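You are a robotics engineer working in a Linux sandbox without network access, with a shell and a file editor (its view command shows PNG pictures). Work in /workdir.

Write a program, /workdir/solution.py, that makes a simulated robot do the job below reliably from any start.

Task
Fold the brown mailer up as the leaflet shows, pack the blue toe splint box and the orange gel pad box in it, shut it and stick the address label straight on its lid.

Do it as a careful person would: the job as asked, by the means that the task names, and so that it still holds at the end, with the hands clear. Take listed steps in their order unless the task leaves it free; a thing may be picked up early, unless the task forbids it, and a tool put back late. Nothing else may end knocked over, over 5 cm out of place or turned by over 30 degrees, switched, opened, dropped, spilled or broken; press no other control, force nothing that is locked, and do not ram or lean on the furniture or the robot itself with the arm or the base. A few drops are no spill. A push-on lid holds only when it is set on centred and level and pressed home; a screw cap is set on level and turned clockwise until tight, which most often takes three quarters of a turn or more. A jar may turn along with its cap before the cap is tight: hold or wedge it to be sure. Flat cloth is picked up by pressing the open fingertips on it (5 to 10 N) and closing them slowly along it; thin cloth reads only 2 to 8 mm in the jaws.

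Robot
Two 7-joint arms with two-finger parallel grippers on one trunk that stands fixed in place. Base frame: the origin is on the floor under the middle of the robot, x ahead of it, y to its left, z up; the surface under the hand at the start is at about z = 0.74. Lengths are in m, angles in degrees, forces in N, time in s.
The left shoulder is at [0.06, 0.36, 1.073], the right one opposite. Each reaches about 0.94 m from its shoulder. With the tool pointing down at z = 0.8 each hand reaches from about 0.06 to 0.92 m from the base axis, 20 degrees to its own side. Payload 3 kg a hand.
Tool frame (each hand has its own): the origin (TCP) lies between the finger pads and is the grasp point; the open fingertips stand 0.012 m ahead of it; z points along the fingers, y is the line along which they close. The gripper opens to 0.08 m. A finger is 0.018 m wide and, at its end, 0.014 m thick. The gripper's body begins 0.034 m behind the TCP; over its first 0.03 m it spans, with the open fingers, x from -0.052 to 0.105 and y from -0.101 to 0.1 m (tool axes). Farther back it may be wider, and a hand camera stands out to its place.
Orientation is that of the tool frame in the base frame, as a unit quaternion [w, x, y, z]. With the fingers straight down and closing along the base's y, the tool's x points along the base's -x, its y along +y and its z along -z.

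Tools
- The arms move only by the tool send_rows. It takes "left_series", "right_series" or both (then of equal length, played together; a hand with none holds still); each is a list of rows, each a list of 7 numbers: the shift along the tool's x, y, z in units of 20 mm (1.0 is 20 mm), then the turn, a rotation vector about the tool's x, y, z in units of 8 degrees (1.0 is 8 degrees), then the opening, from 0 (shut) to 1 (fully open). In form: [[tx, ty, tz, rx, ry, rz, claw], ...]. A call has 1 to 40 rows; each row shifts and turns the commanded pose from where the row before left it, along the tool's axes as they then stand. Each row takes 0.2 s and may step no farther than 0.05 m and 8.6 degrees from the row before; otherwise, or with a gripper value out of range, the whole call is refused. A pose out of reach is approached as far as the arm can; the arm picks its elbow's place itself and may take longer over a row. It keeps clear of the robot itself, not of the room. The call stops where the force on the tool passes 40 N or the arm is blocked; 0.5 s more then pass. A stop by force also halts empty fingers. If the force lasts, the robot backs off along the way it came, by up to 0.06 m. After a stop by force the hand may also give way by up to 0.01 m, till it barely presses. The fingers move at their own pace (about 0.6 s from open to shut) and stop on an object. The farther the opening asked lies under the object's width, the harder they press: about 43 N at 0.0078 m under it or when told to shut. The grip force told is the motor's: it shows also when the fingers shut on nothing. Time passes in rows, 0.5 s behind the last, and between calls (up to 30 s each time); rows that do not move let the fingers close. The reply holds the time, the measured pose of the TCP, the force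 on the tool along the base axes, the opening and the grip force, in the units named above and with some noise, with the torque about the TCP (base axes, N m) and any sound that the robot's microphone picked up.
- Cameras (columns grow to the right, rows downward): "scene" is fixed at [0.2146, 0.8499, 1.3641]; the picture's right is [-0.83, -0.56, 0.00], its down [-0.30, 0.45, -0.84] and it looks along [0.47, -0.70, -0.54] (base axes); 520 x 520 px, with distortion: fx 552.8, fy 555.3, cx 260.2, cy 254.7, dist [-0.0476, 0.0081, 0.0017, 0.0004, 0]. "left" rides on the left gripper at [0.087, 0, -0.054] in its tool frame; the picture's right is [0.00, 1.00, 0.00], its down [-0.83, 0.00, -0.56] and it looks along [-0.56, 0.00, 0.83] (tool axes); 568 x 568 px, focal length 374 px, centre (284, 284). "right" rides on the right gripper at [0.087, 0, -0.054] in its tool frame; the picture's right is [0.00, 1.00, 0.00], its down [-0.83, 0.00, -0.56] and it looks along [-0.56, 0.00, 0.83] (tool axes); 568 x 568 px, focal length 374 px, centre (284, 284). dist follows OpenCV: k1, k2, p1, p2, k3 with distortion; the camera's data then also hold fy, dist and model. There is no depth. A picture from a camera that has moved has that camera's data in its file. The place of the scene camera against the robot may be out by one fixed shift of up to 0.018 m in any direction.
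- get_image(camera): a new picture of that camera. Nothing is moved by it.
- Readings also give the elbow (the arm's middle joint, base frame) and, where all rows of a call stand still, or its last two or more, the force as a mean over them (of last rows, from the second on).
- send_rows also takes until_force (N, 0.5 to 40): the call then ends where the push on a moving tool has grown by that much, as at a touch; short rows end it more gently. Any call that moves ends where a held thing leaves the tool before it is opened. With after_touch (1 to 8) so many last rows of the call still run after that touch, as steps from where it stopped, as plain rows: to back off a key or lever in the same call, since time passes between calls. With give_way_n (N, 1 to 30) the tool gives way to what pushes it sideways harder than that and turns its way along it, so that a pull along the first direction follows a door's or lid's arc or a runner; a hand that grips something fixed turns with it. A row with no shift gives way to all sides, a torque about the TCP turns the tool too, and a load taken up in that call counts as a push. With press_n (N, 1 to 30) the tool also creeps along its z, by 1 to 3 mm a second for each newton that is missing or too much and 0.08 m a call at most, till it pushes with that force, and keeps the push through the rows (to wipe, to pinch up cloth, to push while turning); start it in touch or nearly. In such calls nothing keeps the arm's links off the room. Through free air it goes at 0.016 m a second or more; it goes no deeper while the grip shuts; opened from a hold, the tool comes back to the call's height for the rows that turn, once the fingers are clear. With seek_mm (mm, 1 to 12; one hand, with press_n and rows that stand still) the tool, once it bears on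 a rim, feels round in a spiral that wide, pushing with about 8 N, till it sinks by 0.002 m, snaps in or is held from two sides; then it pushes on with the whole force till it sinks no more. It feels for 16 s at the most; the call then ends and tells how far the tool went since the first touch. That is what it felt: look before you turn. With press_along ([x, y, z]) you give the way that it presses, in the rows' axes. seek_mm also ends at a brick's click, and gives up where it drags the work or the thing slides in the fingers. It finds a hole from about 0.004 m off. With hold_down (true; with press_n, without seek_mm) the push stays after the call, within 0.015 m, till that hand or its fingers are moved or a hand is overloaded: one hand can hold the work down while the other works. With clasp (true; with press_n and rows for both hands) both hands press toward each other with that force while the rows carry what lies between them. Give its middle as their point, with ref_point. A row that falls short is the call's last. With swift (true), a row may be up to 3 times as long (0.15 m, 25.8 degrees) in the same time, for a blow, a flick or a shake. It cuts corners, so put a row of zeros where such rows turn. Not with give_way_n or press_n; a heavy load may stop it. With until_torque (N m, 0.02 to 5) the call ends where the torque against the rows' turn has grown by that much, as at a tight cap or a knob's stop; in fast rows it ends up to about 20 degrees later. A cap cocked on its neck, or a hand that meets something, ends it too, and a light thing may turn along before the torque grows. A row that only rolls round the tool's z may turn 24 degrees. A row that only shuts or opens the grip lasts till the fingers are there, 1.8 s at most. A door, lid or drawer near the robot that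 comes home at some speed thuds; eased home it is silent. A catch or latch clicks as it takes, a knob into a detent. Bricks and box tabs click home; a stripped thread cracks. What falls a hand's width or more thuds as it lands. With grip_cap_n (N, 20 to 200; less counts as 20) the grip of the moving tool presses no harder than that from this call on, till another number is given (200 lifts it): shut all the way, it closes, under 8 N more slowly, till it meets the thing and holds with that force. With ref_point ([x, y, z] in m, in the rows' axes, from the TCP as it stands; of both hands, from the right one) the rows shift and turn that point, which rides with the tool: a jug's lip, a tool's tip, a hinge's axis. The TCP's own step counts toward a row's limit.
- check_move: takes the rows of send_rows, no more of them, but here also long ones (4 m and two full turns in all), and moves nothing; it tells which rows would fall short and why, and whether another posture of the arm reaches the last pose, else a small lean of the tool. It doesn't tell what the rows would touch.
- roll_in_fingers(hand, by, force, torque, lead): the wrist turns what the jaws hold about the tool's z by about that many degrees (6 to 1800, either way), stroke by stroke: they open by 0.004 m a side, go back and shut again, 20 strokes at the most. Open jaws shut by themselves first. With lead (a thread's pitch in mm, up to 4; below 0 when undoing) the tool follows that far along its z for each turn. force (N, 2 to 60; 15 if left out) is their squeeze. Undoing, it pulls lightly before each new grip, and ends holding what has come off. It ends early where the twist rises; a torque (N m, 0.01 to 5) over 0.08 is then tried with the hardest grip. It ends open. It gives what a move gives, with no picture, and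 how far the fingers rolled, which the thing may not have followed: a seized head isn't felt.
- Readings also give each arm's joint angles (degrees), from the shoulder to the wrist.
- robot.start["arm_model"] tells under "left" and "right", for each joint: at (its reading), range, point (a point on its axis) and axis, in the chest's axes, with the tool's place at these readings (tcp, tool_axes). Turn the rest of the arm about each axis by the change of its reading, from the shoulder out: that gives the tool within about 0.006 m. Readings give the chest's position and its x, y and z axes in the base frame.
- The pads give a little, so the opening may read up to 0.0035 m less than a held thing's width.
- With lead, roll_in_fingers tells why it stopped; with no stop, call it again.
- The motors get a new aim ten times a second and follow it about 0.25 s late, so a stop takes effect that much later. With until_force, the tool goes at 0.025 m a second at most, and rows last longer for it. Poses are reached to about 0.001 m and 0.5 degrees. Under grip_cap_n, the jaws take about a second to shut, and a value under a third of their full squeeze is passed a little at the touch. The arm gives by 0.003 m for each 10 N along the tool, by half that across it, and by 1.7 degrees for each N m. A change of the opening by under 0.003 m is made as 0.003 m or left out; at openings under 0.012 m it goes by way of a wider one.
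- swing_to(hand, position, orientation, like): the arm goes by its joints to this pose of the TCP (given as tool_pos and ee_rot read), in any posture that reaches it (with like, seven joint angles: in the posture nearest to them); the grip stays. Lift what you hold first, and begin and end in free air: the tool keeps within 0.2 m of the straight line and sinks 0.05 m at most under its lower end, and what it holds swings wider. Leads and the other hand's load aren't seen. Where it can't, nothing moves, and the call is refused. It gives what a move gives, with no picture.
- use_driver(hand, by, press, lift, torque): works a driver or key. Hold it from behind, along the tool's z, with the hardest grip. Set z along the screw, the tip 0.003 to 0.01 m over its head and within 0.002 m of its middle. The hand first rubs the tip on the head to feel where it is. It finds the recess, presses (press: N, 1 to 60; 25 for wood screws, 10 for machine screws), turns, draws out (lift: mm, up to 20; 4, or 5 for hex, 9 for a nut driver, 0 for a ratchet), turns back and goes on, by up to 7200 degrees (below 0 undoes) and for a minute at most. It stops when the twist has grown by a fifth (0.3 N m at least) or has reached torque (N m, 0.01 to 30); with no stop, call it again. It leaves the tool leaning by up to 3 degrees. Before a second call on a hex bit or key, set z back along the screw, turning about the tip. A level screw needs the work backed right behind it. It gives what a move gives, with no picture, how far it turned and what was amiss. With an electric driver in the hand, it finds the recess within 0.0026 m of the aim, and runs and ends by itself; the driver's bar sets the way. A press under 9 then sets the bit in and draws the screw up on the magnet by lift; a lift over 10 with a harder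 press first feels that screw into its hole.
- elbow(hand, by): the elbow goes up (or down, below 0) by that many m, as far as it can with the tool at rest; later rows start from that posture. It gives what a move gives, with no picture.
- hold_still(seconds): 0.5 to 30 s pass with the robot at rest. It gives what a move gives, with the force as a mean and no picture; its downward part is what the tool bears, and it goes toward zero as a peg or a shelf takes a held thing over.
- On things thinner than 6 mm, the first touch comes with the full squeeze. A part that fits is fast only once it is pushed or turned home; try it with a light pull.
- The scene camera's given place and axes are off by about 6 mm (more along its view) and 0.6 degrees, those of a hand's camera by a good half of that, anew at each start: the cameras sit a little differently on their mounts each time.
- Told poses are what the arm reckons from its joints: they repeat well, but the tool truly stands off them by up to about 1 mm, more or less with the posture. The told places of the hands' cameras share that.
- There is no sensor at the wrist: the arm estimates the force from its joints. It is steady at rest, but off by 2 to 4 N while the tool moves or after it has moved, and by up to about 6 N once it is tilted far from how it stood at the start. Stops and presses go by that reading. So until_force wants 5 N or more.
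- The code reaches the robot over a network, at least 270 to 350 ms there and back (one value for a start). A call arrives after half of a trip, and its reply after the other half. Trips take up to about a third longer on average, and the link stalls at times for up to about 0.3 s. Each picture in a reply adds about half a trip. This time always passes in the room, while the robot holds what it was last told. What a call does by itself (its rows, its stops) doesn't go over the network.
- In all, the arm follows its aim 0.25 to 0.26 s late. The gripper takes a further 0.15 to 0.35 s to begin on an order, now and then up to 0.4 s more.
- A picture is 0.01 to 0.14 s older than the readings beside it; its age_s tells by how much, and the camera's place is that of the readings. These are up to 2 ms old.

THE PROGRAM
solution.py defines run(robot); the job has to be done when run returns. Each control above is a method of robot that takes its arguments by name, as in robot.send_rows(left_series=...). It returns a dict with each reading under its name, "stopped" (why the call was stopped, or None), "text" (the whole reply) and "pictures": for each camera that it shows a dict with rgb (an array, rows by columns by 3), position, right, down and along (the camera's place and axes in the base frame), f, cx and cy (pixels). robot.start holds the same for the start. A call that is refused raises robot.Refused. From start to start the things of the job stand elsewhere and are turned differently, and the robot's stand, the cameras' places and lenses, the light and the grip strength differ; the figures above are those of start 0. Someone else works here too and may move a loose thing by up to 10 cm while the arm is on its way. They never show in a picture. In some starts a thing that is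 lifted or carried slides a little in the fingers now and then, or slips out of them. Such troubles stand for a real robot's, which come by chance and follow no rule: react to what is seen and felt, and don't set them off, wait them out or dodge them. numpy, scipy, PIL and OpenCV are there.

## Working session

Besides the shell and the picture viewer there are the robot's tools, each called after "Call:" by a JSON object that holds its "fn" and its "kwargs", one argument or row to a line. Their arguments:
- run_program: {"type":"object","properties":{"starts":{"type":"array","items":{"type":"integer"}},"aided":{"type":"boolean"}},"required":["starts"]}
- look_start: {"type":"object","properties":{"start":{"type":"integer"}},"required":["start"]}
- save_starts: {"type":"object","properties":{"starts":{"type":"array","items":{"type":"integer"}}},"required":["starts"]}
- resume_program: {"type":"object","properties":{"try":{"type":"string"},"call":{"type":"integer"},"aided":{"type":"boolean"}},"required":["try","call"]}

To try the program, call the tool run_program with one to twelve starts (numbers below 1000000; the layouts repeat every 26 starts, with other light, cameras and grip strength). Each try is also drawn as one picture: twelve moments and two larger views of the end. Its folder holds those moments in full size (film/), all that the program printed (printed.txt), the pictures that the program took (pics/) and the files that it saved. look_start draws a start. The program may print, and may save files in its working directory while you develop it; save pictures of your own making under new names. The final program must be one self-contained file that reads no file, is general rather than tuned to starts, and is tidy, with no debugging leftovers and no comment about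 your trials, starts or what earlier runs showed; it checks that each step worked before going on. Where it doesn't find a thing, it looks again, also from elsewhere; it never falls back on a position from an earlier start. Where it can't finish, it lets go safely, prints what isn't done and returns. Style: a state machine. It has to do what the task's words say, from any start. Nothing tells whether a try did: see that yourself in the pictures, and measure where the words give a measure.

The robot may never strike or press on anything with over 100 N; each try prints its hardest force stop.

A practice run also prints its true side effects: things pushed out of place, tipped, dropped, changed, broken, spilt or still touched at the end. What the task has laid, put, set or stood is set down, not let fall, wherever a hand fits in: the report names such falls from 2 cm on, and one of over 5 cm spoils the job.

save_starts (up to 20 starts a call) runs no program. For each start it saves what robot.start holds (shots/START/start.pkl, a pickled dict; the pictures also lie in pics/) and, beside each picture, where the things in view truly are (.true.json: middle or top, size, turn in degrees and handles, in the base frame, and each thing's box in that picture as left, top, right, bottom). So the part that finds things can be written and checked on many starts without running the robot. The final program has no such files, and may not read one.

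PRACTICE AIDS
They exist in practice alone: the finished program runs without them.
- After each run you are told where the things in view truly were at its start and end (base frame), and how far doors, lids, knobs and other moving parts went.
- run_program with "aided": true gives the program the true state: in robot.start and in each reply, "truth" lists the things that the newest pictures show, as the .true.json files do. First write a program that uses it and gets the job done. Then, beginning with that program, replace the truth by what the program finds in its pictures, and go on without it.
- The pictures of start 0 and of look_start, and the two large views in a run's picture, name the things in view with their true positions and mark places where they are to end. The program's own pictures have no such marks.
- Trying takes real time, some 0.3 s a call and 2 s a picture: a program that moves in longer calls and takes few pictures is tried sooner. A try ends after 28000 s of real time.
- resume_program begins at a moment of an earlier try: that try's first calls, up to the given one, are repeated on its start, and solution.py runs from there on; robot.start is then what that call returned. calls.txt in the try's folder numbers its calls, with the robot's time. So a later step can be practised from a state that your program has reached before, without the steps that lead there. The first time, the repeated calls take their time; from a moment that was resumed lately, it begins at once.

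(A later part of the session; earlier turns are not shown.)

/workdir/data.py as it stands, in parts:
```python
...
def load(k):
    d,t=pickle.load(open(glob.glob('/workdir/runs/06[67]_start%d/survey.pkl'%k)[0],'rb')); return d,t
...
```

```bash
    DONE = 'done'


TRIES = 4


def other(hand):
    return HANDS[hand == 'left']


def require(condition, trouble):
    if not condition:
        raise Setback(trouble)


class Job:
    """Each state looks, acts and checks, and returns the next one. After a Setback the hands
    are drawn clear and the state begins anew."""

    def __init__(self, robot):
        self.arms = Arms(robot)
        self.eyes = Eyes(self.arms)
        self.state, self.tries = State.SURVEY, 0
        self.table = self.mailer = None
        self.holder = None          # the hand that pinches a wall of the mailer
        self.taken_at = None        # the pose at which the left hand took the box that it carries

    def run(self):
        while self.state is not State.DONE and self.tries < TRIES:
            try:
                self.step()
            except (Setback, self.arms.robot.Refused) as trouble:
                print('Could not %s: %s.' % (self.state.value, trouble))
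                self.tries += 1
                self.draw_clear()
        states = list(State)
        undone = [state.value for state in states[states.index(self.state):-1]]
        print('Not done: %s.' % '; '.join(undone) if undone else 'The mailer is packed, shut and labelled.')

    def step(self):
        if self.tries and self.table:
            self.watch()
        self.state, self.tries = getattr(self, self.state.name.lower())(), 0

    def draw_clear(self):
        """Sets down what is carried, opens the fingers and draws both hands back and up."""
        arms, self.holder = self.arms, None
        arms.bearing.clear()
        for hand in sorted(HANDS, key=lambda h: -arms.aim[h].height):
            try:
                if hand == 'left' and self.taken_at:
                    self.put_down(self.taken_at, self.headroom())
                arms.aim[hand] = arms.measured(hand)
                arms.grip(hand, max(arms.opening(hand), 30), grip_cap_n=200)
                back = arms.aim[hand].backed(60 if arms.aim[hand].height < 200 else 0)
                arms.move(hand, [back, back.raised(max(0, 200 - back.height)).but(lean=(0, 0))], 12)
            except (Setback, arms.robot.Refused) as trouble:
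                print('The %s hand is not clear: %s.' % (hand, trouble))

    # ------------------------------------------------------------ looking

    def views_from(self, height=250, **poses):
        self.arms.travel(height, **poses)
        return self.eyes.views(list(poses))

    def scan(self):
        """Four views of the whole table, from other places at each new try."""
        dx, dy = 0.05 * ray(130 * self.tries) * bool(self.tries)
        return [view for x, left, right, spin in ((0.45, 0.35, -0.2, 0), (0.6, 0.33, -0.15, 60)) for view in
                self.views_from(left=overhead(np.array([x + dx, left + dy]), 270, spin=spin),
                                right=overhead(np.array([x + dx, right + dy]), 270, spin=-spin))]

    def look(self, views, fresh=None):
        """Updates the mailer from the views; fresh holds the angles expected of hinges that have just been folded."""
        found = track_mailer(views, {**self.mailer, **(fresh or {})}, list(fresh or ()))
        require(found, 'the mailer is not in sight')
        self.mailer = found

    def watch(self, fresh=None):
        """Looks at the mailer with both hands, if need be a second time from farther apart."""
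        middle = frame_of(self.mailer).at(0, PIVOT)
        views = self.views_from(**{hand: lookout(hand, middle) for hand in HANDS})
        try:
            self.look(views, fresh)
        except Setback:
            self.look(views + self.scan(), fresh)

    def confirm(self, hand):
        """Makes sure, with this hand's camera, that nobody has moved the mailer."""
        found = track_mailer(self.eyes.views([hand]), self.mailer, [])
        require(found, 'the mailer is not in sight')
        if np.hypot(found['x'] - self.mailer['x'], found['y'] - self.mailer['y']) > 10 or \
                abs(found['yaw'] - self.mailer['yaw']) > 4:
            self.mailer = found
            raise Setback('the mailer has moved')

    def require_angle(self, hinge, low, high):
        name = hinge if isinstance(hinge, str) else hinge[0]
        require(low <= self.mailer[hinge] <= high, 'the %s stands at %.0f degrees' % (name, self.mailer[hinge]))

    def headroom(self):
        """A height at which the fingertips pass over the mailer and the feeder."""
        return max(100, (np.vstack(MAILER.solids(self.mailer))[:, 2].max() - TABLE) * 1000 + 45)

    def survey(self):
        views = self.scan()
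        mailer = search(MAILER, views, [view.brown for view in views], {'x': 620, 'y': 60, 'yaw': 0}, 264, 180, 12)
        middle = frame_of(mailer).at(0, PIVOT)
        across = self.views_from(**{hand: lookout(hand, middle, 0.14) for hand in HANDS})
        behind = self.views_from(200, **{hand: overhead(np.array([0.68, middle[1] + 0.15 * sense]), 200, spin=-150 * sense)
                                         for hand, sense in OUTWARD.items()})
        every = views + across + behind
        masks = [view.brown for view in every]
        mailer, _ = fit(MAILER, every, masks, mailer, ROUGH, (24, 12))
        self.mailer, share = fit(MAILER, every, masks, mailer, ROUGH, (12, 6, 4, 3), self.eyes.mount)
        require(share > 0.7, 'the mailer is not in sight')
        edge = table_edge(views[:2] + across, 0, np.arange(0.3, 0.56, 0.001), np.arange(-0.4, 0.5, 0.004))
        require(edge, "the table's front edge is not in sight")
        left = table_edge(views[2:3], 1, np.arange(0.5, 0.95, 0.002), np.arange(edge + 0.03, edge + 0.6, 0.004))
        require(left, "the table's left edge is not in sight")
        table = Table(edge, left)
        table.things = {name: find_good(views[::2], name, table.bounds) or find_good(every, name, table.bounds)
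                        for name in GOODS}
        table.things['feeder'] = find_feeder(views[1::2], table.bounds)
        for name, state in table.things.items():
            require(state, 'the %s box is not in sight' % name)
        table.choose_lane()
        self.table = table
        return State.CLEAR

    # ------------------------------------------------------------ the two boxes

    def find(self, name):
        """Hovers over a box till it is seen right below the left hand."""
        things, bounds = self.table.things, self.table.bounds
        for _ in range(4):
            before = things[name]
            views = self.views_from(self.headroom(), left=grasp_pose(before, 80).raised(111))
            found = find_good(views, name, bounds) or find_good(self.scan(), name, bounds)
            require(found, 'the %s box is not in sight' % name)
            things[name] = found
            if np.hypot(found['x'] - before['x'], found['y'] - before['y']) < 25:
                return
        raise Setback('the %s box does not keep its place' % name)

    def pick(self, name):
        arms, state = self.arms, self.table.things[name]
        room = min(clearance(other, size, border(state, GOODS[name])).min() for other, size in self.table.others(name))
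        grasp = grasp_pose(state, 76 if room > 35 else 62)
        arms.travel(0, left=grasp.raised(35))
        found = find_good(self.eyes.views(['left']), name, self.table.bounds)
        require(found and np.hypot(found['x'] - state['x'], found['y'] - state['y']) < 15, 'the %s box has moved' % name)
        arms.feel('left', grasp)
        arms.grip('left', 0, grip_cap_n=20)
        require(abs(arms.opening('left') + 1.5 - GOODS[name][1]) < 4, 'the %s box is not in the fingers' % name)
        self.taken_at = arms.aim['left']
        self.carry(name, self.taken_at.raised(30))

    def carry(self, name, keys, step=20):
        self.arms.move('left', keys, step)
        if self.arms.opening('left') < GOODS[name][1] - 8:
            self.taken_at = None
            raise Setback('the %s box slipped out of the fingers' % name)

    def put_down(self, pose, height):
        arms, self.taken_at = self.arms, None
        arms.travel(height, left=pose.but(gap=0).raised(12))
        arms.move('left', pose.but(gap=0), 4, until_force=8)
        arms.grip('left', 66, grip_cap_n=200)
        arms.lift('left', 40)

    def clear(self):
        table = self.table
        for name in sorted(GOODS, key=lambda name: -table.things[name]['y']):
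            if table.in_the_way(name, table.things[name]) > -15:
                self.find(name)
            if table.in_the_way(name, table.things[name]) > 0:
                spot = table.parking(name, self.mailer)
                self.pick(name)
                self.carry(name, grasp_pose(spot, 0).raised(30))
                table.things[name] = spot
                self.put_down(grasp_pose(spot, 0), 0)
                self.find(name)
                require(table.in_the_way(name, table.things[name]) < 15, 'the %s box is still in the way' % name)
        return State.WINGS

    # ------------------------------------------------------------ the flat blank

    def place(self, goal, slack=1):
        """Drags the blank to goal and returns its frame there."""
        for _ in range(12):
            frame = frame_of(self.mailer, goal.side)
            off = [*(goal.centre - frame.centre)[:2] * 1000, wrap(goal.yaw - frame.yaw)]
            if (np.abs(off) < slack * np.array([3.5, 10, 1.5])).all():
                return frame
            self.drag(*self.table.plan_drag(self.mailer, goal))
        raise Setback('the mailer does not come to its place')

    def drag(self, end, hand, u):
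        """One stroke toward end, with the open fingers pressed on the card while the other hand watches."""
        arms, watcher = self.arms, other(hand)
        frames = glide(frame_of(self.mailer), end, 6, 1.8, PIVOT)
        frames = [frame for frame in frames if abs(frame.yaw - frames[0].yaw) < 101]
        spots, way = np.array([frame.at(u, 0) for frame in frames]), frames[-1].yaw - frames[0].yaw
        first = frames[0].pose((u, 0, 9), 90, gap=78)
        outermost = max([*spots, frames[-1].at(0, PIVOT)], key=lambda spot: spot[1] * OUTWARD[watcher])
        near = np.linalg.norm(arms.aim[hand].tip - first.tip) < 0.06
        arms.travel(30 if near else self.headroom(), **{
            hand: first.but(spin=wrap(first.spin, (SPIN_MID[hand] - way) / 2, 180)),
            watcher: lookout(watcher, (frames[-1].at(0, PIVOT)[0], outermost[1]))})
        arms.press(hand, 21, 6)
        if not near:
            self.confirm(watcher)
        pressed, last = arms.aim[hand], spots[-1] - spots[-2]
        spots[-1] += 0.0025 * last / (np.linalg.norm(last) + 1e-4)        # the arm and the pads give a little
        arms.move(hand, [pressed.but(tip=spot + UP * pressed.height / 1000,
                                     spin=pressed.spin + 1.06 * (frame.yaw - frames[0].yaw))
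                         for spot, frame in zip(spots[1:], frames[1:])])
        self.mailer.update(state_of(frames[-1]))
        arms.lift(hand, 30)
        self.look(self.eyes.views([watcher]))

    def pin(self, hand, pose, force):
        """Holds the blank down with one hand and checks its place with the other."""
        watcher = other(hand)
        self.arms.travel(self.headroom(), **{hand: pose, watcher: lookout(watcher, frame_of(self.mailer).at(0, PIVOT))})
        self.arms.press(hand, force, 6)
        self.confirm(watcher)

    def crease(self, hand, pose_at, length, deep, seconds):
        """Gets under an overhanging flap and bends it to deep, so that it springs back to about upright."""
        arms, outside = self.arms, pose_at(-16, length + 12)
        arms.travel(self.headroom(), **{hand: outside.raised(32)})
        arms.feel(hand, outside)
        arms.move(hand, pose_at(-16), 12)
        arms.move(hand, arc(pose_at, -16, deep))
        arms.wait(seconds)
        arms.move(hand, arc(pose_at, deep, 60))
        arms.lift(other(hand), 30)

    def wings(self):
        for side in (1, -1):
            if self.mailer.get(('wing', side), 0) < 79:
                frame = self.place(self.table.station(155, 90, side), 1.6)
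                worker, holder = hands_of(frame)
                self.pin(holder, frame.pose((-30, 113, 11), 180, (-15, 0), 44), 22)
                self.crease(worker, lambda angle, radius=44: flap_pose(frame, (82, 192), 0, angle, radius),
                            51, 148 + 5 * self.tries, 5 + 5 * self.tries)
                self.watch({('wing', side): 86})
        for side in (1, -1):
            self.require_angle(('wing', side), 79, 100)
        return State.TUCK

    def tuck(self):
        frame = self.place(self.table.station(32, 0, -1))

        def pose_at(angle, radius=None):
            u, usual = np.interp(angle, (10, 70), (71, 32)), np.interp(angle, (-16, 10), (48, 44))
            return flap_pose(frame, (u, 227), 90, angle, radius or usual)
        self.pin('right', frame.pose((-20, 144, 12), -90, (0, -24), 50), 22)
        self.crease('left', pose_at, 55, 160, 10 + 8 * self.tries)
        self.watch({'tuck': 98})
        self.require_angle('tuck', 75, 115)
        return State.BACK_WALL

    def back_wall(self):
        """Led by the tuck flap, the lid and the back wall first rise as one. A push along them then bends
        the lid back, and the lid pushes the wall over far enough to stay upright."""
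        arms, frame = self.arms, self.place(self.table.station(32, 0, -1), 3)

        def straight(*keys):
            arms.move('left', [tuck_pinch(frame, span * ray(rise), slope) for rise, span, slope in keys], 12)

        def bent(*keys):
            arms.move('left', [tuck_pinch(frame, BACK_SPAN * ray(wall) + LID_SPAN * ray(lid), slope)
                               for wall, lid, slope in keys], 6)
        self.pin('right', frame.pose((-25, -22, 12), -90, (0, -22), 80), 22)
        wall = self.mailer.get('back', 0)
        lid = wall + self.mailer.get('lid', 0)
        pinch = tuck_pinch(frame, BACK_SPAN * ray(wall) + LID_SPAN * ray(lid), min(lid + self.mailer['tuck'], 90), 42)
        arms.travel(self.headroom(), left=pinch.backed(50))
        arms.move('left', pinch, 12)
        self.pinch('left', 'the tuck flap', CARD)
        if wall - lid < 25:
            straight(*[key for key in ((7, 171, 90), (15, 171, 92), (25, 171, 95), (35, 171, 98), (48, 171, 95),
                                       (60, 171, 100), (72, 171, 98), (84, 171, 92)) if key[0] > wall])
            arms.wait(2)
            straight((72, 171, 80), (60, 171, 70), (48, 171, 60), (35, 171, 52), (22, 171, 46))
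            for span in (163, 159, 155, 151):
                straight((22, span, 46))
            bent((66, 3, 55), (78, 14, 66))
        bent((90, 25, 70), (105, 33, 70), (120, 40, 68), (135, 44, 65), (145, 46, 65), (155, 46, 65))
        arms.wait(20 + 3 * self.tries)
        bent((135, 42, 65), (115, 36, 68), (100, 31, 72), (88, 27, 78))
        arms.grip('left', 36)
        arms.move('left', arms.aim['left'].backed(50))
        arms.lift('right', 20)
        self.mailer.update({('back ear', side): -24 for side in (1, -1)})
        self.watch({'back': 83, 'lid': -57, 'tuck': 49})
        self.require_angle('back', 68, 100)
        return State.FRONT_WALL

    def front_wall(self):
        arms, frame = self.arms, self.place(self.table.station(32, 0, -1), 3)

        def pose_at(angle, radius=48):
            return flap_pose(frame, (72, -56.5), -90, angle, radius, np.interp(angle, (0, 40, 90, 132), (25, 30, 40, 42)))
        self.pin('left', frame.pose((-58, 4, 10), -90, gap=80), 18)
        self.crease('right', pose_at, 60, 139, 28)
        self.watch({'front': 79})
        self.require_angle('front', 62, 100)
        return State.LEFT_EARS

    # ------------------------------------------------------------ the ends

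    def pinch(self, hand, what, thickness):
        self.arms.send({hand: [self.arms.aim[hand].but(gap=0)] * 3})
        require(abs(self.arms.opening(hand) - thickness) < 0.3 * thickness + 0.7, what + ' is not in the fingers')

    def let_go(self):
        hand, self.holder = self.holder, None
        self.arms.grip(hand, 34)
        self.arms.move(hand, self.arms.aim[hand].backed(60), 20)

    def hold(self, goal):
        """Pinches the front wall with the holding hand of goal, and slides the mailer there by it."""
        arms, frame = self.arms, frame_of(self.mailer, goal.side)
        hand, watcher = hands_of(goal)
        if self.holder != hand:
            pinch = frame.shifted(front_pinch(frame, 34), v=-3)
            arms.travel(100 if self.holder else self.headroom(), **{hand: pinch.backed(45)})
            if not self.holder:
                self.confirm(watcher)
            arms.move(hand, [pinch, front_pinch(frame, 34)], 15)
            self.pinch(hand, 'the front wall', CARD)
            if self.holder:
                self.let_go()
            self.holder, self.mailer['front'] = hand, 90
        goal = Frame(goal.centre, wrap(goal.yaw, frame.yaw), goal.side)
        if np.linalg.norm(goal.centre - frame.centre) > 0.005 or abs(goal.yaw - frame.yaw) > 2:
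            arms.move(hand, [front_pinch(step) for step in glide(frame, goal, 15, 6)[1:]])
            require(arms.opening(hand) > CARD / 2, 'the front wall slipped out of the fingers')
            self.mailer.update(state_of(goal))
        return frame_of(self.mailer, goal.side)

    def turn_beside(self, frame, camera):
        """Takes the working hand out beside the mailer, where it has room to turn its camera this way."""
        arms, hand = self.arms, hands_of(frame)[1]
        now, beside = arms.aim[hand], frame.pose((215, 10, 100), camera, gap=arms.aim[hand].gap)
        arms.move(hand, [now.raised(max(0, 80 - now.height)), beside.but(spin=now.spin)])
        arms.travel(0, **{hand: beside})

    def inspect(self, frame, fresh):
        """Looks at the held mailer with the working hand."""
        self.turn_beside(frame, 0)
        self.look(self.views_from(0, **{hands_of(frame)[1]: frame.pose((150, 30, 190), 0, gap=80)}), fresh)
        self.mailer.update(state_of(frame))

    def fold_ears(self, side):
        arms, frame = self.arms, self.hold(self.table.station(25, -90, side))
        hand = hands_of(frame)[1]
        for ear, camera, lean, away in (('front ear', -90, 6, (0, 0, 50)), ('back ear', 180, 44, (50, 0, 30))):
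            sweep = [frame.pose(point, camera, (lean, 0)) for point in EAR_SWEEPS[ear]]
            self.turn_beside(frame, camera)
            arms.travel(0, **{hand: frame.shifted(sweep[0], 40, 0, 20)})
            arms.move(hand, sweep[0], 15)
            arms.move(hand, sweep[1:], 9)
            arms.wait(5 + 5 * self.tries)
            arms.move(hand, sweep[6:3:-1] + [frame.shifted(sweep[4], *away)], 12)
        self.inspect(frame, {('front ear', side): 88, ('back ear', side): 78})
        for ear in EAR_SWEEPS:
            self.require_angle((ear, side), 50, 180)

    def left_ears(self):
        self.fold_ears(-1)
        return State.RIGHT_EARS

    def right_ears(self):
        self.fold_ears(1)
        return State.RIGHT_WALL

    def roll_wall(self, side, first):
        arms, frame = self.arms, self.hold(self.table.station(25, -90, side))
        hand = hands_of(frame)[1]
        under, up, over, down = roll_paths(frame)
        self.turn_beside(frame, -90)
        arms.travel(0, **{hand: under[0]})
        arms.feel(hand, under[1])
        arms.move(hand, under[2], 12)
        arms.move(hand, up)
        arms.move(hand, over, 6)
        arms.move(hand, down, 6, 5)
        latched = self.latch(hand, frame, first)
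        arms.move(hand, [wall_pose(frame, 78, 32), wall_pose(frame, 78, 90)], 12)
        self.inspect(frame, {(panel, side): 90 for panel in ('outer', 'top', 'inner')})
        require(latched, 'the tabs of the wall did not click home')
        self.require_angle(('outer', side), 75, 105)

    def latch(self, hand, frame, first):
        """Squeezes the double wall and bears down on it, by turns with open and with shut fingers, till it clicks."""
        arms, idle = self.arms, self.arms.force(hand)[2]
        arms.heard = ''

        def clicked():
            return 'click' in arms.heard

        def bear(limit):
            for _ in range(14):
                if not clicked() and arms.force(hand)[2] - idle <= limit:
                    arms.move(hand, arms.aim[hand].raised(-2))
            for _ in range(3):
                arms.wait(2)
                if clicked():
                    break
        for attempt in range(4):
            arms.move(hand, wall_pose(frame, 73, 28), 6)
            arms.grip(hand, 0)
            arms.wait(8 if first and not attempt else 2)
            if (attempt + first) % 2:
                arms.grip(hand, 34)
                arms.move(hand, [wall_pose(frame, 90, 26), wall_pose(frame, 90, 16)], 3)
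                bear(30)
                arms.move(hand, wall_pose(frame, 86, 26), 6)
            else:
                arms.grip(hand, 0, grip_cap_n=20)
                bear(27)
                arms.move(hand, wall_pose(frame, 90, 28, 0), 6)
                arms.grip(hand, 34, grip_cap_n=200)
                if clicked():
                    arms.move(hand, [wall_pose(frame, 80, 26), wall_pose(frame, 80, 12)], 4)
                    arms.wait(2)
            if clicked():
                return True
        return False

    def right_wall(self):
        self.roll_wall(1, True)
        return State.LEFT_WALL

    def left_wall(self):
        self.roll_wall(-1, False)
        self.mailer['back'] = 90
        return State.PACK_BLUE

    # ------------------------------------------------------------ packing, shutting and labelling

    def bring(self, goal):
        """Slides the folded mailer to goal, unless it is there, and returns its frame."""
        frame = frame_of(self.mailer)
        if self.holder or np.linalg.norm(goal.centre - frame.centre) > 0.015 or abs(wrap(goal.yaw - frame.yaw)) > 8:
            self.arms.travel(0, left=lookout('left', goal.at(0, PIVOT)))
            self.hold(goal.sided(-1))
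            self.let_go()
            self.watch({'lid': self.mailer['lid']})
        return frame_of(self.mailer, goal.side)

    def packed(self, name, frame, under):
        """Whether the box is seen lying in the mailer."""
        x, y, _ = frame.at(0, 0)
        views = self.views_from(self.headroom(), left=frame.pose((30, -10, 200), 180, gap=80))
        return bool(find_good(views, name, (x - 0.04, x + 0.04, y - 0.05, y + 0.05), under))

    def pack(self, name, under):
        """Lays a box in the mailer, on the height under. It comes in from the side, below the open lid."""
        arms, frame = self.arms, self.bring(self.table.station(90, -90))
        if self.tries and self.packed(name, frame, under):
            return
        self.find(name)
        self.pick(name)

        def pose(u, v, w, lean=0):
            return frame.pose((u, v, w), 180, (0, lean))
        u, v, _ = frame.of(arms.aim['left'].tip)
        self.carry(name, [pose(min(u, -230), v, 42), pose(-210, -35, 45)])
        self.confirm('right')
        self.carry(name, [pose(-180, -35, 95), pose(-20, -35, 95, -4), pose(0, 2, 85, -8)])
        arms.move('left', pose(0, 2, max(27, under + 12), -8), 6)
        self.taken_at = None
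        arms.grip('left', GOODS[name][1] + 5.5, grip_cap_n=200)
        arms.move('left', [arms.aim['left'].backed(60), pose(-20, -35, 100).but(gap=60)], 15)
        require(self.packed(name, frame, under), 'the %s box is not in the mailer' % name)

    def pack_blue(self):
        self.pack('blue', CARD)
        return State.PACK_ORANGE

    def pack_orange(self):
        self.pack('orange', CARD + GOODS['blue'][2])
        return State.SHUT

    def shut(self):
        """While the right hand holds the mailer, the left raises the lid and bends the tuck flap
        between its fingers, so that the flap goes in behind the front wall."""
        arms, frame = self.arms, self.bring(self.table.station(125, 0, -1))
        arms.travel(110, right=side_pinch(frame, 24).raised(30))
        self.confirm('left')
        arms.move('right', side_pinch(frame, 24), 12)
        self.pinch('right', 'the side wall', 9)
        behind = straddle_pose(frame, 27, 44)
        arms.travel(0, left=frame.shifted(behind, v=130).but(lean=(0, 0)).raised(40))
        arms.move('left', [frame.shifted(behind, v=130), frame.shifted(behind, v=40)])
        arms.move('left', [straddle_pose(frame, *key) for key in (
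            (27, 44), (42, 52), (58, 57), (72, 62), (84, 72), (90, 88), (92, 104), (94, 126))], 8)
        arms.wait(5 + 5 * self.tries)
        arms.grip('right', 20)
        arms.move('right', [arms.aim['right'].backed(30), arms.aim['right'].backed(150)], 25)
        arms.travel(0, right=lookout('right', frame.centre, 0.28))
        arms.move('left', [straddle_pose(frame, *key) for key in (
            (110, 126), (124, 126), (136, 126), (146, 124), (152, 122), (156, 118))], 5)
        arms.move('left', [lid_pose(frame, *key) for key in ((157, -18, 64), (164, -6, 66), (172, 4, 66), (180, 8, 66))], 4)
        arms.move('left', arms.aim['left'].raised(-6), 2)
        arms.wait(10)
        arms.move('left', arms.aim['left'].raised(30), 5)
        self.mailer.update({('wing', side): 90 for side in (1, -1)})
        self.watch({'lid': 90, 'tuck': 90})
        self.require_angle('lid', 84, 100)
        return State.LABEL

    def find_label(self):
        table = self.table
        for back, spin in ((0.03, 0), (0.05, 40), (0.05, -40)):
            spot = frame_of(table.things['feeder']).at(0, -LABEL_OUT)
            views = self.views_from(200, right=overhead(spot, 200, back, spin))
            table.things['feeder'] = find_feeder(views, table.bounds) or find_feeder(self.scan()[1::2], table.bounds)
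            require(table.things['feeder'], 'the feeder is not in sight')
            label = find_label(views, table.things['feeder'])
            if label:
                return frame_of(label)
        raise Setback('there is no label on the feeder')

    def take_label(self):
        """Pinches the label's free end. The hand leans to one side first and swings round to it from there.
        Returns the side that its camera is on, and by how much it stands askew to the label."""
        arms, label = self.arms, self.find_label()
        for skew, (sense, camera) in itertools.product((0, 15, -15, 30, -30), ((-1, 0), (1, 180), (-1, 180), (1, 0))):
            def pose(v, w, gap=30, swing=0, lean=60):
                return tab_pose(Frame(label.at(0, -28), label.yaw + skew), v, w, camera, gap, swing, lean)
            way = [pose(-42, 150, swing=90 * sense, lean=0)] + [pose(-42, 150, swing=a * sense) for a in range(90, -1, -15)]
            path = arms.routes('right', way[0], 170)[0]
            for key in way[1:] + [pose(-32, 70), pose(-5, 65)]:
                path += between(path[-1], key.but(spin=wrap(key.spin, path[-1].spin)))
            if arms.reaches('right', path):
                break
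        else:
            raise Setback('the label is out of reach')
        arms.travel(170, right=way[0])
        arms.move('right', way[1:])
        arms.move('right', pose(-32, 70), 12)
        arms.feel('right', pose(-5, 65))
        arms.move('right', [pose(0, 84, 0)] * 4, 4)
        arms.move('right', [pose(-2, 95, 0), pose(-12, 120, 0)], 4)
        arms.move('right', [key.but(gap=0) for key in way[::-1]])
        require(arms.opening('right') > 0.15, 'the label is not in the fingers')
        return camera, skew

    def label(self):
        """Lays the label's far end on the lid, holds it there with the left hand, lets go and dabs it down."""
        arms, frame = self.arms, frame_of(self.mailer)
        arms.travel(200, left=lookout('left', frame.centre))
        camera, skew = self.take_label()

        def pose(v, w, gap=0, lean=60):
            return tab_pose(Frame(frame.at(0, -23), frame.yaw + skew), v, w, camera, gap, lean=lean)

        def dab(v, w):
            return frame.pose((0, v, w), 90, (0, 25), 0, (9, 0, 0))
        arms.travel(170, right=pose(7, 170, lean=0))
        self.confirm('left')
        arms.travel(0, left=dab(130, 150))
        arms.move('right', pose(7, 150))
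        arms.move('right', pose(7, 108), 10)
        arms.move('right', [pose(7, 99), pose(3, 89), pose(-0.5, 79)], 3)
        arms.move('left', [dab(60, 90), dab(30, 70)], 15)
        arms.press('left', 12, 6)
        arms.move('right', [pose(v, 79, 24) for v in (-0.5, -6, -12, -26)], 3)
        arms.move('right', [pose(-51, 85, 24), pose(-101, 150, 24)])
        arms.lift('left', 15)
        for v in range(32, -41, -12):
            arms.move('left', dab(v, 70), 10)
            arms.press('left', 12, 7)
            arms.lift('left', 14)
        self.watch()
        return State.DONE


def run(robot):
    Job(robot).run()
E
python3 - <<'E'
s=open('/workdir/src/2_vision.py').read()
s=s.replace("FEEDER = slab(118, 107, 0, 75)","FEEDER_SIZE = (118, 107, 75)\nFEEDER = slab(*FEEDER_SIZE[:2], 0, FEEDER_SIZE[2])")
s=s.replace("self.rim, 0)[:, :2]\n","self.rim, 0)\n")
s=s.replace('''def track_mailer(views, state, hinges, fresh):
    """The mailer near its expected state, or wherever it has been moved to; None if it isn't seen."""
''','''def track_mailer(views, state, fresh):
    """The mailer near its expected state, or wherever it has been moved to; None if it isn't seen.
    The angles of the fresh hinges may be far from those expected."""
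    hinges = [key for key in state if key not in ROUGH]
''')
open('/workdir/src/2_vision.py','w').write(s)
E
cat src/*.py > prog.py && python3 -c "import prog" && wc prog.py && awk 'length>120' prog.py | wc -l; head -20 runs/060_start9/calls.txt; cat runs/054_start9/log.txt | grep -v down | cut -c1-170 | tail -32;  cat runs/060_start9/log.txt | cut -c1-190 | head -40
```

```text
 1457  8693 72213 prog.py
9
1 2.3 s send_rows
2 5.9 s send_rows
3 7.4 s send_rows
4 8.5 s send_rows
5 9.6 s send_rows
6 18.5 s send_rows
7 20.8 s send_rows
8 22.2 s send_rows
9 23.9 s send_rows
10 25.4 s send_rows
11 26.4 s send_rows
12 27.5 s send_rows
13 28.9 s send_rows
14 30.4 s send_rows
15 34.1 s send_rows
16 38.0 s send_rows
17 39.4 s send_rows
18 40.5 s send_rows
19 49.4 s send_rows
20 52.6 s send_rows
d l 517.6 [88.6 -5.9 28.1] c [90. -6. 28.] F [-1.7  1.   3.1] g 0.0341 M[0.428,0.079,0.742] y-90 t1 bW=87.8 fW=86.5 LbE=89.8 LfE=89.8 LoutW=90.3
pinch l 523.0 [89.6 -1.7 29.6] c [90. -2. 28.] F [ 1.  -0.3  8.7] g 0.0092 M[0.429,0.078,0.742] y-91 t0 bW=86.7 fW=86.2 LbE=89.8 LfE=89.8 LoutW=90.3
  TEXT heard: click, click
wait l 531.7 [89.  -1.2 27.6] c [90. -2. 20.] F [ 1.4 -2.5 25. ] g 0.0095 M[0.429,0.077,0.742] y-91 t0 bW=88.7 fW=86.1 LbE=89.8 LfE=89.8 LoutW=90.3
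home l 539.5 [94.9  0.  17.8] c [97. -2. 12.] F [ 0.1  3.  18.7] g 0.0345 M[0.428,0.078,0.741] y-91 t0 bW=89.1 fW=86.4 LbE=89.5 LfE=89.5 LoutW=89.7
up l 541.7 [94.7 -2.3 89.6] c [95. -2. 90.] F [-0.4  0.9  0.8] g 0.0345 M[0.429,0.079,0.744] y-91 t3 bW=89.1 fW=88.5 LbE=89.5 LfE=89.5 LoutW=89.5
[0.489 0.059 0.74 ] -91.0
{'name': 'blue toe splint box', 'centre': [0.604, 0.457, 0.749], 'size': [0.105, 0.048, 0.018], 'yaw': 46.0, 'tilt': 0, 'foot_top_z': [0.74, 0.758]}
grip l 565.5 [-398.7  108.3    9. ] c [-399.9  108.     9. ] F [0.6 0.3 0.9] g 0.0464 M[0.489,0.059,0.741] y-91 t0
19.4
over l 573.2 [ 1.3  2.2 79.9] c [ 0.  2. 80.] F [0.6 0.6 0.4] g 0.0464 M[0.489,0.059,0.741] y-91 t0
low l 575.8 [ 1.1  2.3 27.1] c [ 0.  2. 27.] F [0.9 0.2 1.1] g 0.0464 M[0.489,0.059,0.741] y-91 t0 lid=-59.6
{'name': 'blue toe splint box', 'centre': [0.492, 0.059, 0.767], 'size': [0.105, 0.048, 0.018], 'yaw': 89.0, 'tilt': 8, 'foot_top_z': [0.755, 0.78]}
out l 579.2 [ 0.8 -6.6 86.5] c [-0.  -6.4 86.4] F [-0.2  0.9  0.5] g 0.0535 M[0.489,0.059,0.741] y-91 t0 lid=-59.6
{'name': 'blue toe splint box', 'centre': [0.492, 0.059, 0.752], 'size': [0.105, 0.048, 0.018], 'yaw': 89.0, 'tilt': 0, 'foot_top_z': [0.743, 0.761]}
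{'name': 'orange gel pad box', 'centre': [0.804, 0.395, 0.748], 'size': [0.085, 0.05, 0.017], 'yaw': 15.0, 'tilt': 0, 'foot_top_z': [0.74, 0.757]}
grip l 591.5 [-341.2  308.7    9.5] c [-341.4  309.1    9. ] F [0.2 0.9 1. ] g 0.0486 M[0.489,0.059,0.741] y-91 t0
17.6
over l 600.4 [ 0.9  2.3 79.2] c [ 0.  2. 80.] F [-0.3  0.8 -0.7] g 0.0486 M[0.489,0.059,0.741] y-91 t0
low l 603.1 [ 0.8  2.2 32.5] c [ 0.  2. 31.] F [-0.4  1.7  3.9] g 0.0488 M[0.489,0.059,0.741] y-91 t0 lid=-59.6
{'name': 'orange gel pad box', 'centre': [0.491, 0.058, 0.772], 'size': [0.085, 0.05, 0.017], 'yaw': -92.0, 'tilt': 7, 'foot_top_z': [0.761, 0.784]}
out l 607.1 [ 0.6 -6.8 90. ] c [-0.  -6.4 90.4] F [0.8 1.8 1. ] g 0.0557 M[0.488,0.059,0.741] y-91 t0 lid=-59.6
{'name': 'orange gel pad box', 'centre': [0.491, 0.058, 0.769], 'size': [0.085, 0.05, 0.017], 'yaw': -91.0, 'tilt': 0, 'foot_top_z': [0.761, 0.778]}
[0.525 0.1   0.74 ] -1.0
behind l 642.4 [  9.5 224.6 115.1] c [ 10.  225.  115.3] F [ 0.1 -1.6  4.3] g 0.0671 M[0.525,0.1,0.742] y-1 t0 bW=89.3 fW=89.3 Llidwing=85.4 lid=-60.3 tuck=48.7
(27, 44) l 644.4 [  9.2 185.1 115. ] c [ 10.  185.  115.3] F [-1.1 -0.4  5.2] g 0.0671 M[0.525,0.1,0.742] y-1 t0 bW=89.7 fW=89.3 Llidwing=85.4 lid=-59.3 tuck=49.8
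(42, 52) l 646.3 [  9.  155.7 140.1] c [ 10.  155.5 141.1] F [0.4 0.9 4.9] g 0.0671 M[0.525,0.1,0.742] y-1 t0 bW=90 fW=89.3 Llidwing=85.4 lid=-44.9 tuck=53
(58, 57) l 648.2 [  8.7 119.8 157.1] c [ 10.  120.1 158. ] F [-1.1  0.8  4.1] g 0.0673 M[0.525,0.1,0.742] y-1 t0 bW=90.4 fW=89.4 Llidwing=85.4 lid=-30.9 tuck=56
(72, 62) l 650.1 [  8.6  86.1 162.9] c [ 10.   86.4 163.4] F [-0.7  0.2  4.4] g 0.0673 M[0.525,0.1,0.742] y-1 t0 bW=90.8 fW=89.4 Llidwing=85.4 lid=-17.6 tuck=59
(84, 72) l 652.3 [  7.9  55.7 158.9] c [ 10.   55.3 159.3] F [0.  2.  4.8] g 0.0645 M[0.525,0.1,0.742] y-1 t0 bW=90.8 fW=89.4 Llidwing=85.4 lid=-6.1 tuck=70.1
(90, 88) l 653.8 [  8.   42.  151.7] c [ 10.   41.1 151.8] F [-0.4 -0.8  5.2] g 0.0579 M[0.525,0.1,0.742] y-1 t0 bW=90.8 fW=89.4 Llidwing=85.4 lid=-0.1 tuck=87.7
(92, 104) l 655.5 [  8.4  38.3 146.1] c [ 10.   38.4 146.5] F [-1.1 -1.5  6.6] g 0.051 M[0.525,0.1,0.742] y-1 t0 bW=90.8 fW=89.4 Llidwing=85.4 lid=2.5 tuck=104
(94, 120) l 657.1 [  8.2  37.3 141.3] c [ 10.   37.4 141.4] F [-0.3 -1.2  6.3] g 0.0425 M[0.525,0.1,0.742] y-1 t0 bW=90.7 fW=89.4 Llidwing=85.4 lid=4.3 tuck=121.4
str l 663.0 [  8.2  37.4 141.1] c [ 10.   37.4 141.4] F [-0.4 -1.2  5.9] g 0.0422 M[0.525,0.1,0.742] y-1 t0 bW=90.7 fW=89.4 Llidwing=85.4 lid=4 tuck=121.4
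let go l 667.8 [  8.2  37.5 141.1] c [ 10.   37.4 141.4] F [-0.2 -0.8  6. ] g 0.0422 M[0.525,0.1,0.741] y-1 t0 bW=90.7 fW=89.4 Llidwing=85.4 lid=3.7 tuck=121.2
(110, 120) l 670.2 [  8.6  17.  132.8] c [ 10.   16.6 132.9] F [ 1.9 -0.6  4.6] g 0.0418 M[0.525,0.099,0.741] y-1 t0 bW=90.8 fW=89.4 Llidwing=85.4 lid=17.2 tuck=122.6
(124, 120) l 671.9 [  8.    1.5 120.6] c [ 10.    0.8 121. ] F [-1.4  0.3  2.6] g 0.042 M[0.525,0.1,0.741] y-1 t0 bW=90.8 fW=89.4 Llidwing=85.7 lid=31.8 tuck=123
(136, 120) l 673.6 [  7.5  -9.7 107.7] c [ 10.  -10.  107.9] F [-1.2  0.   3.5] g 0.042 M[0.526,0.102,0.741] y-1 t0 bW=90.8 fW=89.4 Llidwing=87.9 lid=44.6 tuck=121.8
(146, 120) l 675.1 [  8.3 -16.5  95.5] c [ 10.  -16.8  95.6] F [-1.4  0.1  3.5] g 0.0422 M[0.526,0.103,0.741] y-1 t0 bW=91.1 fW=89.4 Llidwing=88.1 lid=54.9 tuck=119.2
(152, 120) l 676.3 [  7.6 -20.1  88. ] c [ 10.  -19.8  87.6] F [-2.1  0.   3.4] g 0.0422 M[0.526,0.105,0.741] y-1 t0 bW=91.2 fW=89.4 Llidwing=88.3 lid=61.1 tuck=116.5
(156, 118) l 677.6 [  8.2 -21.3  82.3] c [ 10.  -21.9  82.2] F [-1.6 -0.5  2.3] g 0.042 M[0.526,0.108,0.741] y-1 t0 bW=91.3 fW=89.4 Llidwing=88.4 lid=66 tuck=112.3
(157, 66, -18, 64) l 679.1 [  8.5 -33.5  80.6] c [ 10.  -33.3  80.2] F [0.2 1.6 2.8] g 0.0647 M[0.525,0.103,0.741] y0 t0 bW=91.1 fW=89.3 Llidwing=88.4 lid=65 tuck=104.2
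(164, 66, -6, 66) l 680.3 [  8.6 -38.8  79.2] c [ 10.  -38.5  79.1] F [ 0.5 -0.1  5.1] g 0.0642 M[0.524,0.1,0.741] y0 t0 bW=91.2 fW=89.3 Llidwing=88.6 lid=72 tuck=102.4
(172, 66, 4, 66) l 681.6 [  8.1 -40.6  76.4] c [ 10.  -40.8  75.9] F [-1.3 -1.2  4.1] g 0.0645 M[0.524,0.098,0.741] y0 t0 bW=91.3 fW=89.3 Llidwing=88.7 lid=79.6 tuck=98.4
(180, 66, 8, 66) l 682.9 [  8.2 -41.5  69.7] c [ 10.  -41.4  69. ] F [ 0.1 -0.3  5.8] g 0.0642 M[0.524,0.098,0.741] y0 t0 bW=91.2 fW=89.1 Llidwing=88.9 lid=88.8 tuck=90.8
press l 684.1 [  8.1 -41.7  67.8] c [ 10.  -41.4  67. ] F [-0.8  0.9  5.5] g 0.0645 M[0.524,0.098,0.741] y0 t0 bW=91.2 fW=89.2 Llidwing=89 lid=91.2 tuck=88.4
press l 685.4 [  8.1 -41.7  67.3] c [ 10.  -41.4  65. ] F [-0.1  1.5  8.7] g 0.0645 M[0.524,0.098,0.741] y0 t0 bW=91.2 fW=89.2 Llidwing=89 lid=91.2 tuck=88.4
press l 686.6 [  8.1 -41.7  66.4] c [ 10.  -41.4  63. ] F [ 1.   1.4 12.6] g 0.0645 M[0.524,0.098,0.741] y0 t0 bW=91.2 fW=89.2 Llidwing=89 lid=91.2 tuck=88.4
held l 697.5 [  8.1 -41.7  66.4] c [ 10.  -41.4  63. ] F [ 1.1  1.3 12.4] g 0.0645 M[0.524,0.098,0.741] y0 t0 bW=91.2 fW=89.2 Llidwing=89 lid=91.2 tuck=88.4
up l 699.7 [  8.1 -41.3  91.6] c [ 10.  -41.4  93. ] F [0.  0.2 1.3] g 0.0645 M[0.524,0.098,0.741] y0 t0 bW=91.2 fW=89.2 Llidwing=89 lid=91.2 tuck=88.4
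later l 712.2 [  8.  -41.4 171.9] c [ 10.  -41.4 173. ] F [ 0.3 -0.7  1.4] g 0.0645 M[0.524,0.098,0.741] y0 t0 bW=91.2 fW=89.2 Llidwing=89 lid=91.2 tuck=88.4
```

```bash
cd /workdir && wc -l src/*; df -h . | tail -1; du -sh runs; ls runs/063_start9/pics | head -8; cat runs/063_start9/pics/$(ls runs/063_start9/pics | grep json | head -1) | head -c 700; echo; head -12 runs/063_start9/calls.txt; head -5 runs/062_start9/calls.txt; cat runs/062_start9/log.txt | head -5; python3 - <<'E'
from data import load
d,t=load(9)
for k,v in t.items(): print(k,str(v)[:200])
print({k:(v if k!='rgb' else v.shape) for k,v in d[0][1].items()})
E
```

```text
  268 src/1_motion.py
  380 src/2_vision.py
  203 src/3_plan.py
  606 src/4_job.py
 1457 total
/dev/vda        252G  2.1G   80G   3% /
674M	runs
000_left.json
000_left.png
000_right.json
000_right.png
000_scene.json
000_scene.png
{"position": [0.4274, 0.4016, 1.0548], "right": [-0.0026, 1.0, -0.0023], "down": [0.8247, 0.0034, 0.5656], "along": [0.5656, -0.0003, -0.8247], "f": 373.7, "cx": 284.0, "cy": 284.0, "age_s": 0.081}
1 3.9 s send_rows
2 6.8 s send_rows
3 7.8 s send_rows
4 9.0 s send_rows
1 2.1 s send_rows
2 2.5 s check_move
3 2.8 s check_move
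4 3.2 s check_move
5 3.6 s check_move
(0.759, -0.125, -103)
     right hand would fall short: row 13, 14, 15, 16 (row 13: joint 6 at its end (1 is at the shoulder); short by 0.011 m and 16.0 degrees; another posture /16
     every row is in reach /13
     right hand would fall short: row 5, 6, 7, 8 (row 5: the arm is stretched; short by 0.005 m and 14.0 degrees; another posture of the arm reaches the la /13
     right hand would fall short: row 8, 9, 10, 11 (row 8: the arm is stretched; short by 0.004 m and 15.0 degrees; another posture of the arm reaches the  /16
brown mailer {'name': 'brown mailer', 'centre': [0.536, 0.162, 0.741], 'size': [0.186, 0.113, 0.003], 'yaw': -81.0, 'tilt': 0, 'foot_top_z': [0.74, 0.743]}
blue toe splint box {'name': 'blue toe splint box', 'centre': [0.604, 0.457, 0.749], 'size': [0.105, 0.048, 0.018], 'yaw': 46.0, 'tilt': 0, 'foot_top_z': [0.74, 0.758]}
brown mailer inside {'name': 'brown mailer inside', 'top': [0.54, 0.163, 0.743], 'size': [0.142, 0.086], 'yaw': -81.0}
orange gel pad box {'name': 'orange gel pad box', 'centre': [0.804, 0.395, 0.748], 'size': [0.085, 0.05, 0.017], 'yaw': 15.0, 'tilt': 0, 'foot_top_z': [0.74, 0.757]}
address label {'name': 'address label', 'centre': [0.719, -0.194, 0.815], 'size': [0.06, 0.08, 0.0], 'yaw': -58.0, 'tilt': 0, 'foot_top_z': [0.815, 0.816]}
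brown mailer left inner wall {'name': 'brown mailer left inner wall', 'centre': [0.507, 0.351, 0.741], 'handles': [[0.503, 0.373, 0.741]], 'moves': 'turns', 'axis': [0.99, 0.15, 0.0], 'pivot': [0.511, 0.322, 0.741], 'now': 0.0, '
brown mailer left wall top {'name': 'brown mailer left wall top', 'centre': [0.512, 0.318, 0.741], 'moves': 'turns', 'axis': [0.99, 0.15, 0.0], 'pivot': [0.512, 0.315, 0.741], 'now': 0.0, 'shut_open': [90.0, 0.0]}
brown mailer left outer wall {'name': 'brown mailer left outer wall', 'centre': [0.517, 0.285, 0.741], 'moves': 'turns', 'axis': [0.99, 0.15, 0.0], 'pivot': [0.522, 0.255, 0.741], 'now': -0.0, 'shut_open': [90.0, 0.0]}
brown mailer left back ear {'name': 'brown mailer left back ear', 'centre': [0.603, 0.289, 0.741], 'handles': [[0.596, 0.308, 0.741]], 'moves': 'turns', 'axis': [0.99, 0.15, 0.0], 'pivot': [0.609, 0.265, 0.741], 'now': 0.0, 'sh
brown mailer left front ear {'name': 'brown mailer left front ear', 'centre': [0.434, 0.263, 0.741], 'handles': [[0.435, 0.283, 0.741]], 'moves': 'turns', 'axis': [0.99, 0.15, 0.0], 'pivot': [0.436, 0.238, 0.741], 'now': -0.0, '
brown mailer right inner wall {'name': 'brown mailer right inner wall', 'centre': [0.565, -0.027, 0.741], 'handles': [[0.569, -0.049, 0.741]], 'moves': 'turns', 'axis': [-0.99, -0.15, 0.0], 'pivot': [0.561, 0.003, 0.741], 'now': 0
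brown mailer right wall top {'name': 'brown mailer right wall top', 'centre': [0.56, 0.006, 0.741], 'moves': 'turns', 'axis': [-0.99, -0.15, 0.0], 'pivot': [0.56, 0.01, 0.741], 'now': 0.0, 'shut_open': [90.0, 0.0]}
brown mailer right outer wall {'name': 'brown mailer right outer wall', 'centre': [0.555, 0.04, 0.741], 'moves': 'turns', 'axis': [-0.99, -0.15, 0.0], 'pivot': [0.55, 0.07, 0.741], 'now': -0.0, 'shut_open': [90.0, 0.0]}
brown mailer right back ear {'name': 'brown mailer right back ear', 'centre': [0.638, 0.062, 0.741], 'handles': [[0.637, 0.042, 0.741]], 'moves': 'turns', 'axis': [-0.99, -0.15, 0.0], 'pivot': [0.637, 0.087, 0.741], 'now': 0.0, 
brown mailer left lid wing {'name': 'brown mailer left lid wing', 'centre': [0.691, 0.292, 0.741], 'handles': [[0.699, 0.315, 0.741]], 'moves': 'turns', 'axis': [0.99, 0.15, 0.0], 'pivot': [0.692, 0.27, 0.741], 'now': 0.0, 'shu
label feeder {'name': 'label feeder', 'centre': [0.755, -0.172, 0.777], 'size': [0.12, 0.118, 0.075], 'yaw': -58.0, 'tilt': 0, 'foot_top_z': [0.74, 0.815]}
brown mailer front wall {'name': 'brown mailer front wall', 'centre': [0.45, 0.149, 0.741], 'moves': 'turns', 'axis': [-0.15, 0.99, 0.0], 'pivot': [0.48, 0.154, 0.741], 'now': 0.0, 'shut_open': [90.0, 0.0]}
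brown mailer right front ear {'name': 'brown mailer right front ear', 'centre': [0.469, 0.036, 0.741], 'handles': [[0.476, 0.017, 0.741]], 'moves': 'turns', 'axis': [-0.99, -0.15, 0.0], 'pivot': [0.463, 0.06, 0.741], 'now': -0.0,
brown mailer back wall {'name': 'brown mailer back wall', 'centre': [0.622, 0.176, 0.741], 'moves': 'turns', 'axis': [0.15, -0.99, 0.0], 'pivot': [0.592, 0.171, 0.741], 'now': -0.0, 'shut_open': [90.0, 0.0]}
brown mailer right lid wing {'name': 'brown mailer right lid wing', 'centre': [0.723, 0.086, 0.741], 'handles': [[0.738, 0.066, 0.741]], 'moves': 'turns', 'axis': [-0.99, -0.15, 0.0], 'pivot': [0.717, 0.107, 0.741], 'now': 0.0, 
brown mailer lid {'name': 'brown mailer lid', 'centre': [0.707, 0.189, 0.741], 'moves': 'turns', 'axis': [0.15, -0.99, 0.0], 'pivot': [0.652, 0.18, 0.741], 'now': -0.0, 'shut_open': [90.0, 0.0]}
brown mailer tuck flap {'name': 'brown mailer tuck flap', 'centre': [0.787, 0.201, 0.741], 'handles': [[0.806, 0.204, 0.741]], 'moves': 'turns', 'axis': [0.15, -0.99, 0.0], 'pivot': [0.761, 0.197, 0.741], 'now': -0.0, 'shut
{'position': array([0.3634, 0.3507, 1.0753]), 'right': array([-0.0021,  1.    ,  0.0015]), 'down': array([0.8274, 0.0009, 0.5617]), 'along': array([ 0.5617,  0.0024, -0.8274]), 'f': 373.7, 'cx': 284.0, 'cy': 284.0, 'age_s': 0.085, 'rgb': (568, 568, 3)}
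```

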